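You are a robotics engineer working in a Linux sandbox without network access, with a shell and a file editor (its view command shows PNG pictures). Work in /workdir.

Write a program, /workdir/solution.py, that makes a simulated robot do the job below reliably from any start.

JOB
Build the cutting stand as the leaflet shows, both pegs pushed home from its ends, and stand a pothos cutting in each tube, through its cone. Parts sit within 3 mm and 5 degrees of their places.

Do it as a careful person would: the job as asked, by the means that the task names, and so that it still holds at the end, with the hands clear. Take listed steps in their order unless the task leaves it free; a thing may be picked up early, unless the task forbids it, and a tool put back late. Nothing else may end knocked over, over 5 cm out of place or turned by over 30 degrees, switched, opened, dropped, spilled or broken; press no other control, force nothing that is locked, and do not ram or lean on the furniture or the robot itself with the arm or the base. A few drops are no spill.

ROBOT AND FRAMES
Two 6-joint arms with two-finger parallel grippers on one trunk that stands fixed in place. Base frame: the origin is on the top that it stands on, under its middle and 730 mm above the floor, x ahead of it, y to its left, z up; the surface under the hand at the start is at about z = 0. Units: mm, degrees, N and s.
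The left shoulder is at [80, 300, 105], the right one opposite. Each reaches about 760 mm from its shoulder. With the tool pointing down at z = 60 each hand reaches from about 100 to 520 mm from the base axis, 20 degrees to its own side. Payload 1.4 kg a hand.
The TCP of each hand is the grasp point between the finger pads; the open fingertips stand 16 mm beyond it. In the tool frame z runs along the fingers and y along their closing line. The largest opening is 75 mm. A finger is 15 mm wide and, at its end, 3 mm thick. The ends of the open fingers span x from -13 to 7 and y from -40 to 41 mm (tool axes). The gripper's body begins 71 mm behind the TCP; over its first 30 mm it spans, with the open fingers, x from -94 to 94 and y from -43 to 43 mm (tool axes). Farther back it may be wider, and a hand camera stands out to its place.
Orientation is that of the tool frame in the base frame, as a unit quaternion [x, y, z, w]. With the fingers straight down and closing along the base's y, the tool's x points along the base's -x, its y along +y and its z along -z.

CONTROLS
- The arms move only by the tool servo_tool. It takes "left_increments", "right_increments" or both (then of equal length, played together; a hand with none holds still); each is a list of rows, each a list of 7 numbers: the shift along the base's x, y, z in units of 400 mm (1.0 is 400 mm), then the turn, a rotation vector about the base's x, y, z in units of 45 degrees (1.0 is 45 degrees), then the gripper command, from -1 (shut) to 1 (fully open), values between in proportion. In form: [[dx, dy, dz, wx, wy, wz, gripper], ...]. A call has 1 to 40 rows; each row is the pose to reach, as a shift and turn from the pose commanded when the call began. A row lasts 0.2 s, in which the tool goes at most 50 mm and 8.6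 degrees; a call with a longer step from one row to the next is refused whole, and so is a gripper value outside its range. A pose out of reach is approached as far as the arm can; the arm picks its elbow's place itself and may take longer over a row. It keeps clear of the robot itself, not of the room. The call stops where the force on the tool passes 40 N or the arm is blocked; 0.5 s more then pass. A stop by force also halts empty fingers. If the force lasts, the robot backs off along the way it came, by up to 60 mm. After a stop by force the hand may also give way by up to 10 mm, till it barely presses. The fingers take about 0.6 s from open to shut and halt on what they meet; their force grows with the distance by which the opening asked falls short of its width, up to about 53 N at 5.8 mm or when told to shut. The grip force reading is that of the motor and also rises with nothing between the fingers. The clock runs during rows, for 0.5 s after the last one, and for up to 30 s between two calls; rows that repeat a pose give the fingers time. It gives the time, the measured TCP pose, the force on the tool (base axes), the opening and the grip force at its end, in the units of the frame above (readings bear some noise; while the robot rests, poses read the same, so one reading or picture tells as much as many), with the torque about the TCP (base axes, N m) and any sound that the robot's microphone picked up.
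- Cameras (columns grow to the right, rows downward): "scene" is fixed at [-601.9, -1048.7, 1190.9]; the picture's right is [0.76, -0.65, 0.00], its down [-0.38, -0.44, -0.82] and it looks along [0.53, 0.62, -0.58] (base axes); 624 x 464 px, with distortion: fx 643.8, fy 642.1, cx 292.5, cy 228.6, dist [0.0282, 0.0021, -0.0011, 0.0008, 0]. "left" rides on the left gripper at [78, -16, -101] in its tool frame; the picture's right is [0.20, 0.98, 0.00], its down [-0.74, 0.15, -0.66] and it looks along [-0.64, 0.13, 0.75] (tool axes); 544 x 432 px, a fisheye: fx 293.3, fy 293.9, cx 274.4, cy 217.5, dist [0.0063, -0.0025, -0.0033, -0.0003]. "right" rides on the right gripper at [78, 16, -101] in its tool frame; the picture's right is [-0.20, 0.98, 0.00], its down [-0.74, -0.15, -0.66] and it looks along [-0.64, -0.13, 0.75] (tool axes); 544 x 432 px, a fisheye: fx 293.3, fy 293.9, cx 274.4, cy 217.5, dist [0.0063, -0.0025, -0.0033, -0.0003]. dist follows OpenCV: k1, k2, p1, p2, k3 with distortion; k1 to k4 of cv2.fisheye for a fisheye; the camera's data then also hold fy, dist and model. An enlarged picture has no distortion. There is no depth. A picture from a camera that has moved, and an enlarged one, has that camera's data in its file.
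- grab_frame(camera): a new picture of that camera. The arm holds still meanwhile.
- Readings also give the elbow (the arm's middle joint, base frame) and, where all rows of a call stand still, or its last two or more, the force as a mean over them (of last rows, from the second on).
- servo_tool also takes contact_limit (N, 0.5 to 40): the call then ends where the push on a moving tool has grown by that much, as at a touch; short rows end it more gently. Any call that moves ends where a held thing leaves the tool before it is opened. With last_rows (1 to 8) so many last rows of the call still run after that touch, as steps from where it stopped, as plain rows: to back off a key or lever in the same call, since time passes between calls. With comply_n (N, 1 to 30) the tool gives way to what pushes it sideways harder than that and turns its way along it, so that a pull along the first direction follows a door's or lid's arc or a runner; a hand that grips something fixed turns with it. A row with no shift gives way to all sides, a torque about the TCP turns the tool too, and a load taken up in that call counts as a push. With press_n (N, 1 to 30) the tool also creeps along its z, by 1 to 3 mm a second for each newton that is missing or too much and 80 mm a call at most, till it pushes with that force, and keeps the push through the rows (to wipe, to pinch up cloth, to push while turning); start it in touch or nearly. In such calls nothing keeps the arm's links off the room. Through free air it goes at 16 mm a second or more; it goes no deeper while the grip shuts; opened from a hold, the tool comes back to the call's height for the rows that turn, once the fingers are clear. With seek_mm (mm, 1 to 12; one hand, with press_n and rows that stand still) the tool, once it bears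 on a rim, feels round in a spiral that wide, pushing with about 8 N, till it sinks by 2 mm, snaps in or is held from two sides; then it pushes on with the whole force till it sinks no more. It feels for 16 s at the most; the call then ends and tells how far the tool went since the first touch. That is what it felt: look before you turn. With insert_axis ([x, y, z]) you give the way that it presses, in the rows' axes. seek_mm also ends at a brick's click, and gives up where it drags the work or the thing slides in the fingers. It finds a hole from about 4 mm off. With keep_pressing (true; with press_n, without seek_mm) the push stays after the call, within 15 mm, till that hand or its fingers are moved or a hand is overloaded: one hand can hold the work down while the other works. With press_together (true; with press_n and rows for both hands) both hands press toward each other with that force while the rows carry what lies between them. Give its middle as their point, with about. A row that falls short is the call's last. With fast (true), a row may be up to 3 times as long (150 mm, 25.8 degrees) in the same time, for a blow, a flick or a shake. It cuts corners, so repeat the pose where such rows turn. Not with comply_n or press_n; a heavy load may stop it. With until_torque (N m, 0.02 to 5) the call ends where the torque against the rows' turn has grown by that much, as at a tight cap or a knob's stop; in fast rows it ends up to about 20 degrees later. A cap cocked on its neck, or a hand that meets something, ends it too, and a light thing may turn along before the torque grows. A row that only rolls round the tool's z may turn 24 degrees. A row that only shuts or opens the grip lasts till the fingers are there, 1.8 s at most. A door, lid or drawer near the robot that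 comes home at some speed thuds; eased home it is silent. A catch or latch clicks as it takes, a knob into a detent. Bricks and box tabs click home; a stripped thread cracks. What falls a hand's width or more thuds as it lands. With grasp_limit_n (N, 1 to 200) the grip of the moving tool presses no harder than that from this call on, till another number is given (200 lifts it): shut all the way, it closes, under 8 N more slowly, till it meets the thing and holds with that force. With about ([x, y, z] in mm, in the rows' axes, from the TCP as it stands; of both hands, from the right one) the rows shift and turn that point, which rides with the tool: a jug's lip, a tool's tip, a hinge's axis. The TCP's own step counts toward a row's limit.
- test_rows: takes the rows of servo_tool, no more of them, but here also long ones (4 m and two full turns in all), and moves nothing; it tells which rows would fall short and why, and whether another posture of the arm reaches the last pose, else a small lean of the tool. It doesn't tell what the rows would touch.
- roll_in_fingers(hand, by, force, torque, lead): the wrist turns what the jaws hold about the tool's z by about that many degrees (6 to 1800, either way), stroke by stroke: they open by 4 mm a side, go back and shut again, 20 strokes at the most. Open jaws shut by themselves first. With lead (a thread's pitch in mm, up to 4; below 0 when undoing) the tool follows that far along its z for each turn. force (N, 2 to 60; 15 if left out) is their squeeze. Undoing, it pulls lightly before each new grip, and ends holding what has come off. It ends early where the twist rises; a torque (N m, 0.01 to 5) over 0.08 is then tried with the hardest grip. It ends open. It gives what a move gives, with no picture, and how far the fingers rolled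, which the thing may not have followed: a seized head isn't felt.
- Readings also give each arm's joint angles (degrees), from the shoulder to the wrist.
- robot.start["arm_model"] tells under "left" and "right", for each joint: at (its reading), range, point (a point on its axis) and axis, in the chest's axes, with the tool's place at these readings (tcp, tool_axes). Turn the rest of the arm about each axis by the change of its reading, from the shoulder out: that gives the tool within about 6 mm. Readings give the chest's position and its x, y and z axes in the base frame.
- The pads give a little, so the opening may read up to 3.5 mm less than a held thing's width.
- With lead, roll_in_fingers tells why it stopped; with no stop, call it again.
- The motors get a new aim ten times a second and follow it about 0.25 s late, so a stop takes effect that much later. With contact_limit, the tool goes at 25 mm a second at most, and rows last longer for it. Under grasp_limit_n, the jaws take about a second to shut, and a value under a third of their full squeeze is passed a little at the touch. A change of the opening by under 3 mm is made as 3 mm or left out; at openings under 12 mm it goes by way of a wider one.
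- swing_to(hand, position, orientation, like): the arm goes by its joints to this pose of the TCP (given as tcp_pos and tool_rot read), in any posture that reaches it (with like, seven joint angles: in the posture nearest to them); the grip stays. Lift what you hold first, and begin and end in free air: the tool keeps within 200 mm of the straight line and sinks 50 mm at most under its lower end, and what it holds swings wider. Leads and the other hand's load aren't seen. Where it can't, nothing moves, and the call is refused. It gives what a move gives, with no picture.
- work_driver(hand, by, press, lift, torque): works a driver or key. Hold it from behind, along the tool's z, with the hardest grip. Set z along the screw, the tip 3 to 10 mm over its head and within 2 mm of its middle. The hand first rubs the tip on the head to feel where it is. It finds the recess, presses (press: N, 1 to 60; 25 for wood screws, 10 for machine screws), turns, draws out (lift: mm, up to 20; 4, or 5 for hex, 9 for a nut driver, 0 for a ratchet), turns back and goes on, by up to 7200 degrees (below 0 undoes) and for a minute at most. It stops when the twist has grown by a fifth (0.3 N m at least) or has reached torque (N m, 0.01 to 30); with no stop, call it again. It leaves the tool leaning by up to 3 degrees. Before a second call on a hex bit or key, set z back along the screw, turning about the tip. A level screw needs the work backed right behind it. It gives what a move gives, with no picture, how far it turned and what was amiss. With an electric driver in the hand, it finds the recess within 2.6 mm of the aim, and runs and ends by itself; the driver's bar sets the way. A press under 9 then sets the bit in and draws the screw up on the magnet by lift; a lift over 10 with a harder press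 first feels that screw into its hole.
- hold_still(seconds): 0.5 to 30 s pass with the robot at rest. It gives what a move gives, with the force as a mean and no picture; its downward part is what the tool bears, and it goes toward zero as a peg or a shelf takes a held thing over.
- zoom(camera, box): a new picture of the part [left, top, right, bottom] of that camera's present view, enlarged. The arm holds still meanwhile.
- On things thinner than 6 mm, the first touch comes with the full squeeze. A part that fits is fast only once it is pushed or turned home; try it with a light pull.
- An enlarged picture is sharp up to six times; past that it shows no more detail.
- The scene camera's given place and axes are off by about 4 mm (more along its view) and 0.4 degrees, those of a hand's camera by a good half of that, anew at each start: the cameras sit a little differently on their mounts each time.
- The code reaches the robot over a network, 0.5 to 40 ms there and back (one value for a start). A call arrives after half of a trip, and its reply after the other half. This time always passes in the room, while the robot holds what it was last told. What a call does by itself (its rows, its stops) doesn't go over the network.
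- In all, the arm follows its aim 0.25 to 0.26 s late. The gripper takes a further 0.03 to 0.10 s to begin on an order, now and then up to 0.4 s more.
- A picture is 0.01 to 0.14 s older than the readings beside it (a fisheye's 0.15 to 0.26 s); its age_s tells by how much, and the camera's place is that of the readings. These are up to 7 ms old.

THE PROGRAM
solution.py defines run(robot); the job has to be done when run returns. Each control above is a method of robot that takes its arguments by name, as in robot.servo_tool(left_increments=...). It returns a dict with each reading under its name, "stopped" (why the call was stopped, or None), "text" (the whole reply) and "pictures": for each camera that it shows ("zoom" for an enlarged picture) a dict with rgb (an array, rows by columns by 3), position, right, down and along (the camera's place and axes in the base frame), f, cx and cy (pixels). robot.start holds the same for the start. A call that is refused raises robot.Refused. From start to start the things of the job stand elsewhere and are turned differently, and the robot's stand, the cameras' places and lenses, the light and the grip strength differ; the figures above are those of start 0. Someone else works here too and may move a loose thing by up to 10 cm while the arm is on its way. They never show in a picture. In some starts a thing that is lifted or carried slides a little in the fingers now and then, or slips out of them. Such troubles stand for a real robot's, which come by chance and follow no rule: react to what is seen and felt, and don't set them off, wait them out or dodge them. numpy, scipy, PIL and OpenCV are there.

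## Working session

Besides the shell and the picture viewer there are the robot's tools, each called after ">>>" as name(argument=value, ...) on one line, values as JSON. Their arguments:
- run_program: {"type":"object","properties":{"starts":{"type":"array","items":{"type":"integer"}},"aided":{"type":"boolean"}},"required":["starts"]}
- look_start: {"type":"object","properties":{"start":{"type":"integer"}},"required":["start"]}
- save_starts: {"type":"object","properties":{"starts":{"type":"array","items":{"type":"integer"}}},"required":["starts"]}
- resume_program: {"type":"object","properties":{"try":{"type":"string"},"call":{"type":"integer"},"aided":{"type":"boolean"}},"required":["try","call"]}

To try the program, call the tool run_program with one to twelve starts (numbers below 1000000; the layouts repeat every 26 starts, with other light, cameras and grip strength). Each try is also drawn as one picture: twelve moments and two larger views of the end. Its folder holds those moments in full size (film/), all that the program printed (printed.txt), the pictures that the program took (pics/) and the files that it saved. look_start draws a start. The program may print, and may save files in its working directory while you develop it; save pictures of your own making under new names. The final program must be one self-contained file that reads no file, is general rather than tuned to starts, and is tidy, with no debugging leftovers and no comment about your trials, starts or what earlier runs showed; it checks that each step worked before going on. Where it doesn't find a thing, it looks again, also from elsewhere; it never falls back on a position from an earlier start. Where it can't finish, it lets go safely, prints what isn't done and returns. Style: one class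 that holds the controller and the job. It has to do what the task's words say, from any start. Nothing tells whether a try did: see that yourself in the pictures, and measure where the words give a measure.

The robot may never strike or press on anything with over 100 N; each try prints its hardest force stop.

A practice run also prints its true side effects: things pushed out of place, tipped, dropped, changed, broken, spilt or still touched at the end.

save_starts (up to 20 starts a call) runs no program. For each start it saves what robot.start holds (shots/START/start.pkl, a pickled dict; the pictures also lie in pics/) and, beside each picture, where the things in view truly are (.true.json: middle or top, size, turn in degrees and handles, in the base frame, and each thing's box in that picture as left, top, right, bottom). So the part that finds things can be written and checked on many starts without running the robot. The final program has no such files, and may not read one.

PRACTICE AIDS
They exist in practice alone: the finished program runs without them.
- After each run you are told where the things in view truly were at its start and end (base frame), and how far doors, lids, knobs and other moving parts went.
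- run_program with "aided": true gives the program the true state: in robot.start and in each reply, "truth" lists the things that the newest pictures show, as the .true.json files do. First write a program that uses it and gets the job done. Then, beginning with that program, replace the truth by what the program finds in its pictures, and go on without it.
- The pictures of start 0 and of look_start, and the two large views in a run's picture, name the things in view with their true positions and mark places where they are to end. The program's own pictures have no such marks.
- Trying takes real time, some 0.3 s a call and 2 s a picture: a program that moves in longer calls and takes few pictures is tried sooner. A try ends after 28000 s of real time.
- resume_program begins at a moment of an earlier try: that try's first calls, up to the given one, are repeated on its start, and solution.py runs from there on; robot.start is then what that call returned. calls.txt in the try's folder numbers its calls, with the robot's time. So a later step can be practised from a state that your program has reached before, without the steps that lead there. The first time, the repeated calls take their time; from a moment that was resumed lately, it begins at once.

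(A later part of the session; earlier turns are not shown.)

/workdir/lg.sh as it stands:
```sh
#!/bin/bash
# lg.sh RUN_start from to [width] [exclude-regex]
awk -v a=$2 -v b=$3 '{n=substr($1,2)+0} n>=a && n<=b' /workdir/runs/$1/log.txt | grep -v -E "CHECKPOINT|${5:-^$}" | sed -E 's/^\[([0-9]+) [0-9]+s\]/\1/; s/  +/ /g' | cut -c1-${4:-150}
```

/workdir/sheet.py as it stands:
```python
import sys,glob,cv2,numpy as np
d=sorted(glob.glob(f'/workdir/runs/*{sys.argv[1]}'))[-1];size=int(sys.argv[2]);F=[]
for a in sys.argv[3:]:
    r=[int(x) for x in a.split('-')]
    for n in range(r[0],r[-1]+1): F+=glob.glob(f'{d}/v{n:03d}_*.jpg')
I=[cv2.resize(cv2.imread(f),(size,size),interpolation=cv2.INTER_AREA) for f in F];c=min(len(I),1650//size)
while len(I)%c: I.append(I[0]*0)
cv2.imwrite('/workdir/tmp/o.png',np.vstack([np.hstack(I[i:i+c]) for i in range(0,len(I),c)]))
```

View /workdir/runs/035_start186/film.png

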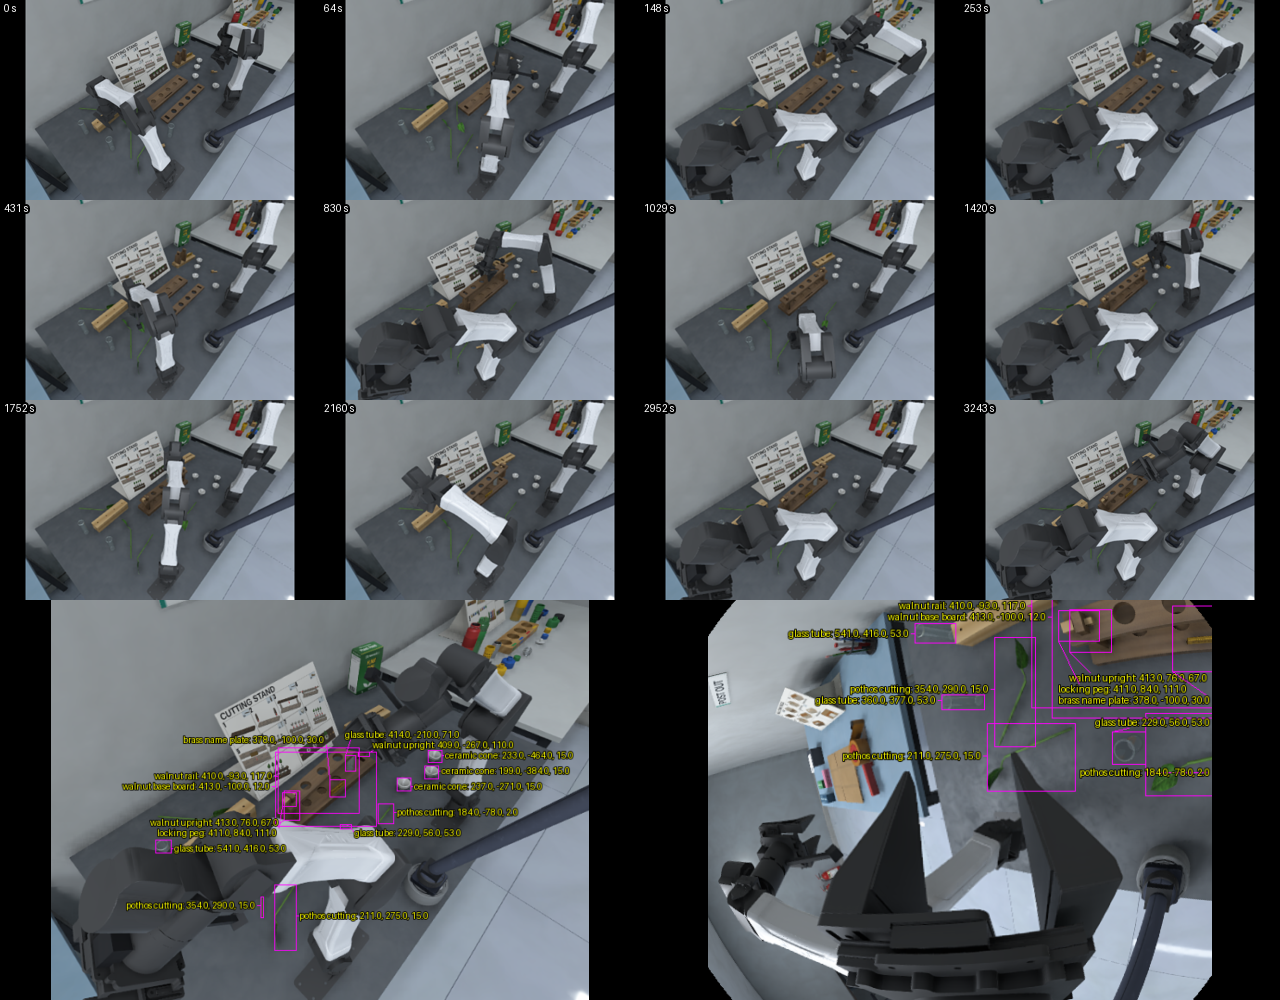

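```bash
cd /workdir; python3 sheet.py 035_start186 450 134 135 140 145 153 157-159; ./lg.sh 035_start186 800 880 170 'set_fingers|offset|held' | awk 'NR%1==0' | cut -c1-120 | tail -48
```

```text
804 locate stand 1 pic 168 share 0.78 n 442 moved [-0.4 0.9 -0. 0. -0. -0.1] (393.3,-102.4,-0.0 yaw -90.6 tilt 0.0)
807 settle True [-0.3 -0.2 0.3] rot [0. 0.2 0. ]
808 left_to_go 81.2 [ 3.6 3.7 81.2 0.8 -1. 0.1] F [1.8, -2.5, 2.1] w 28.6
809 left_to_go 80.6 [ 1. 0.8 80.6 0.3 -0.3 -0.2] F [0.7, -0.7, 2.2] w 28.6
810 left_to_go 80.3 [ 0.7 1. 80.3 0.2 -0.2 -0.2] F [-2.1, 2.3, -1.1] w 28.6
811 left_to_go 80.5 [-0.4 3.3 80.5 0.5 -0.4 0.1] F [0.1, 0.3, 1.6] w 28.6
812 left_to_go 80.8 [-1.8 3.4 80.8 0.9 -0.4 0.2] F [-0.2, 0.3, 0.6] w 28.6
813 left_to_go 80.5 [ 3. -1.8 80.5 0.2 -0.6 -0.1] F [0.3, 1.3, -1.4] w 28.6
814 left_to_go 80.7 [ 8.3 0.2 80.7 0.4 -0.7 -0.5] F [-1.4, 1.8, -0.6] w 28.6
815 left_to_go 80.2 [ 3.4 6. 80.2 0.6 -0.5 0. ] F [0.4, -1.1, 2.8] w 28.6
816 left_to_go 81.1 [-2. 4.9 81.1 0.8 -0.5 0.1] F [0.8, -1.3, 2.5] w 28.6
817 left_to_go 80.9 [-3.1 0.8 80.9 0.6 -0.2 0.1] F [0.4, -0.9, 1.7] w 28.6
818 left_to_go 81.1 [ 5.2 -2.7 81.1 -0. -0.6 -0.3] F [-0.1, 0.1, 1.6] w 28.6
819 left_to_go 80.5 [ 7.9 1. 80.5 0.2 -0.4 -0.4] F [0.2, -0.7, 1.3] w 28.6
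820 left_to_go 77.9 [ 3.3 8.9 77.9 0.8 -0.5 0.1] F [1.2, -0.3, 1.2] w 28.6
821 left_to_go 78.0 [ 0.5 7.7 78. 1. -1.2 0.3] F [0.0, -1.1, -0.2] w 28.6
824 settle False [ 1.2 -0.1 -2.3] rot [ 0.1 -0.1 0.1]
827 locate stand 1 pic 174 share 0.87 n 491 moved [-0.1 0.4 0. 0.1 -0. 0. ] (393.7,-102.3,0.0 yaw -90.6 tilt 0.1)
831 settle False [ 1. -0.9 -0.9] rot [-0. -0. 0.1]
832 left_to_go 82.4 [ 3.5 1.9 82.4 0.8 -1. -0.2] F [2.9, -1.7, 3.1] w 28.6
833 left_to_go 81.6 [ 0.5 -0.8 81.6 0.1 -0.2 -0.2] F [-0.5, 1.4, -0.3] w 28.6
834 left_to_go 81.4 [ 1.5 0.5 81.4 0.2 -0.3 -0.1] F [0.0, 0.3, 1.2] w 28.6
835 left_to_go 81.5 [ 0.7 1.1 81.5 0.4 -0.6 -0.3] F [-0.5, -1.6, 1.6] w 28.6
836 left_to_go 81.7 [-1.5 -0.1 81.7 0.3 -0.4 -0.1] F [0.8, -1.9, 2.6] w 28.6
837 left_to_go 81.7 [ 2. -2.6 81.7 0.1 -0.5 -0.2] F [0.9, -0.8, 1.9] w 28.6
838 left_to_go 81.3 [ 6.2 -0.4 81.3 0.3 -0.5 -0.5] F [-1.0, 0.3, -0.4] w 28.6
839 left_to_go 79.7 [ 1.7 5.1 79.7 0.3 -0.5 -0. ] F [0.2, -0.3, 0.1] w 28.6
840 left_to_go 75.8 [-2.4 5.2 75.8 0.5 -0.4 0.1] F [0.8, 0.5, -0.9] w 28.6
841 left_to_go 6.2 [ 1.5 1.3 6.2 0.5 -0.7 0.3] F [0.3, -0.2, 0.0] w 28.6
842 left_to_go 4.6 [ 0.5 -0.2 4.6 0.1 -0.1 -0.1] F [0.5, -1.0, 0.6] w 28.6
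843 left_to_go 4.7 [ 0.5 4.1 4.7 1.3 -0.6 0.2] F [1.4, -1.7, 1.3] w 28.6
844 left_to_go 4.4 [-4.3 4.3 4.4 1.2 1.4 0.2] F [-1.2, -0.4, -0.7] w 28.6
845 left_to_go 4.3 [-0.7 -2.1 4.3 -0.8 1.1 -0.2] F [0.4, 0.0, 0.7] w 28.6
846 left_to_go 4.3 [ 5.6 -3.1 4.3 -1.4 -1.7 -0.5] F [-0.1, -1.0, 1.9] w 28.6
847 left_to_go 5.1 [ 4.4 3.8 5.1 1. -2.9 0.1] F [0.3, -0.8, 0.5] w 28.6
848 left_to_go 4.7 [ 0.6 7.7 4.7 3.2 -0.9 0.2] F [0.6, 0.2, 0.4] w 28.6
849 left_to_go 4.2 [-4.7 2.8 4.2 1.1 2.4 0. ] F [0.5, -1.7, 1.0] w 28.6
850 left_to_go 4.0 [-0.9 -3.6 4. -1.8 1.4 -0.3] F [-0.3, 1.0, 0.8] w 28.6
851 left_to_go 4.5 [ 8.3 -3.3 4.5 -1.8 -2.8 -0.7] F [0.9, -0.7, -0.1] w 28.6
852 left_to_go 5.2 [ 7. 4.7 5.2 1.9 -3.6 0.1] F [0.0, -0.3, 0.6] w 28.6
853 left_to_go 4.8 [-3.1 9.2 4.8 3.9 0.4 0.6] F [-0.1, 0.1, 0.1] w 28.6
854 left_to_go 4.2 [-4.9 0.1 4.2 0.5 3.2 -0.1] F [0.1, -1.3, 1.7] w 28.6
857 settle False [ -2.9 9.3 -11.3] rot [2.8 1.6 0.4]
868 locate tube 3 pic 182 share 0.27 n 101 moved [ 0.7 -0.1 -0.1 0.3 0.4 0. ] (388.3,-124.0,101.6 yaw 14.9 tilt 3.6)
868 locate stand 3 pic 185 share 0.35 n 921 moved [ 1.6 0.9 0.2 0. 0. -0.4] (394.5,-103.9,0.2 yaw -91.0 tilt 0.1)
877 locate tube 3 pic 188 share 0.25 n 90 moved [ 0.4 -0.3 0.5 0.3 0.1 -0. ] (388.4,-124.8,102.6 yaw 14.8 tilt 3.4)
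877 locate stand 3 pic 191 share 0.44 n 1032 moved [ 1.7 1.6 0.2 -0.1 -0. -0.3] (395.3,-104.0,0.2 yaw -90.9 tilt 0.1)
878 === TROUBLE the stand is not where it was ['g', 'mount', 'sight_seat']
```

View /workdir/tmp/o.png

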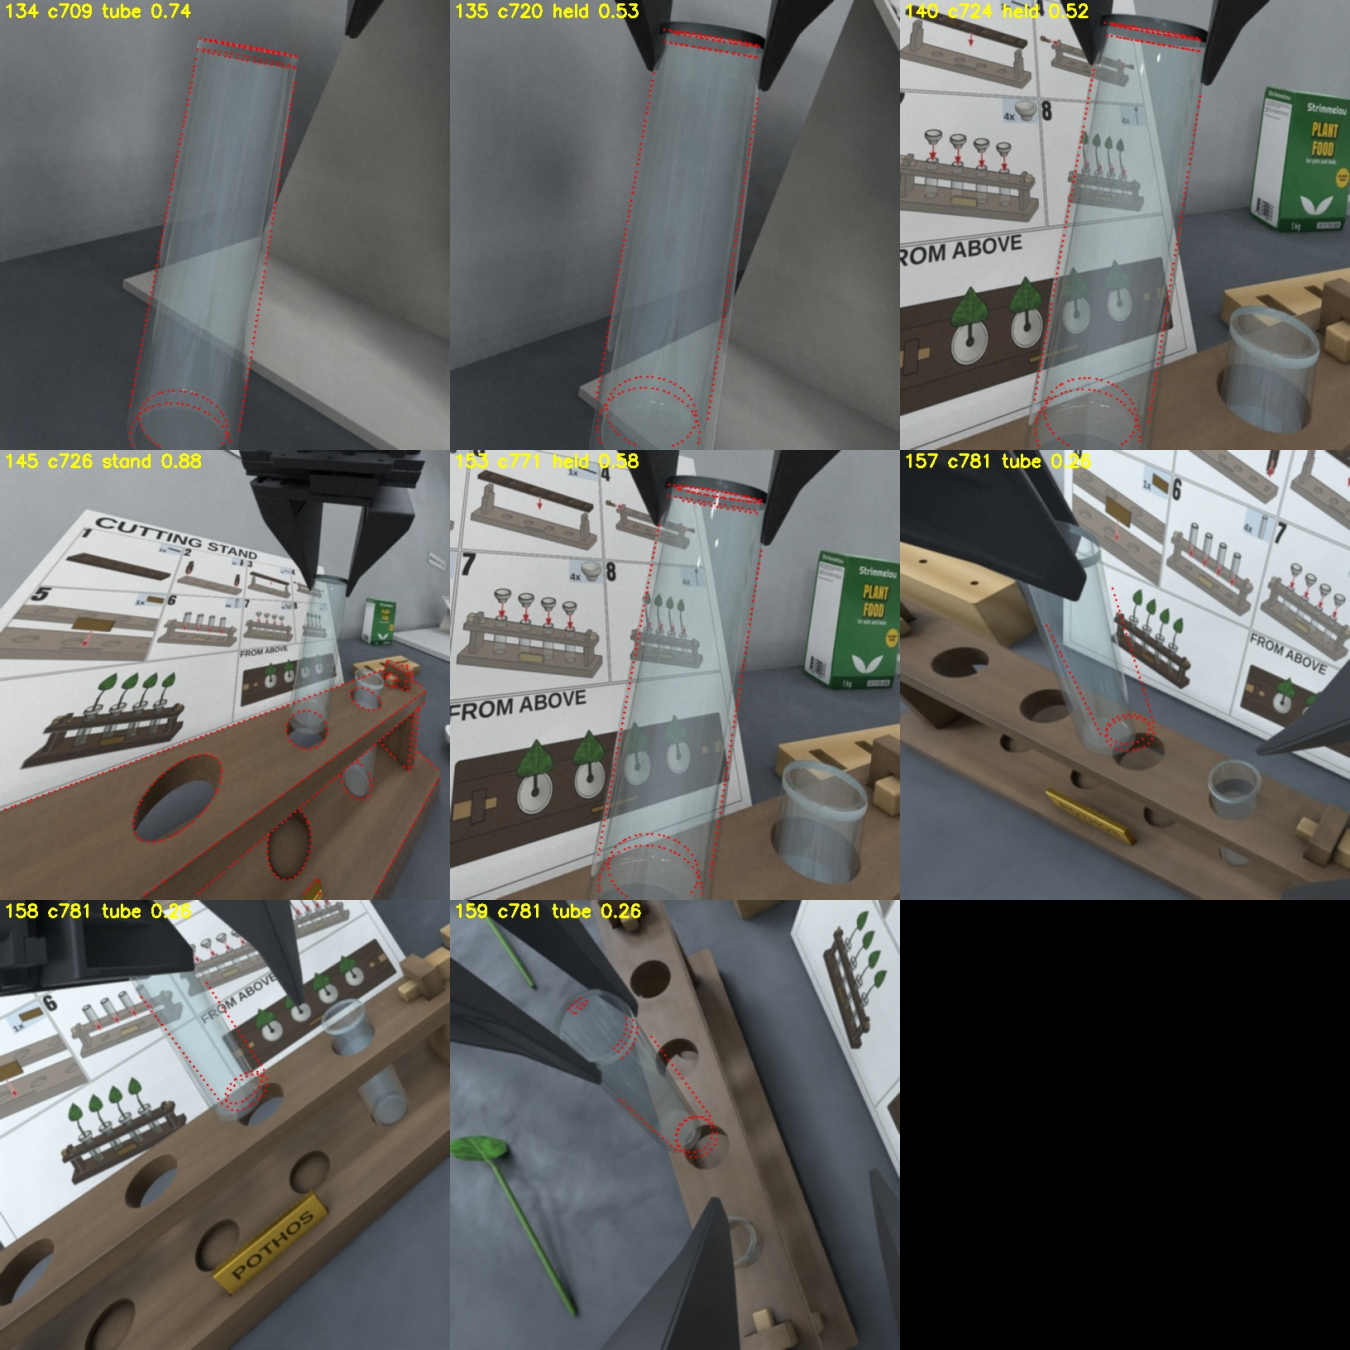

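```bash
cd /workdir && ls && wc -l core.py
```

```text
__pycache__
core.py
dev.py
dev_b.py
dev_c.py
dev_collect.py
dev_d.py
dev_p.py
dev_probe.py
dev_s.py
dev_x.py
lg.sh
lib.py
mk.sh
pics
runs
sheet.py
shots
solution.py
start0
state
tmp
vis.py
2259 core.py
```

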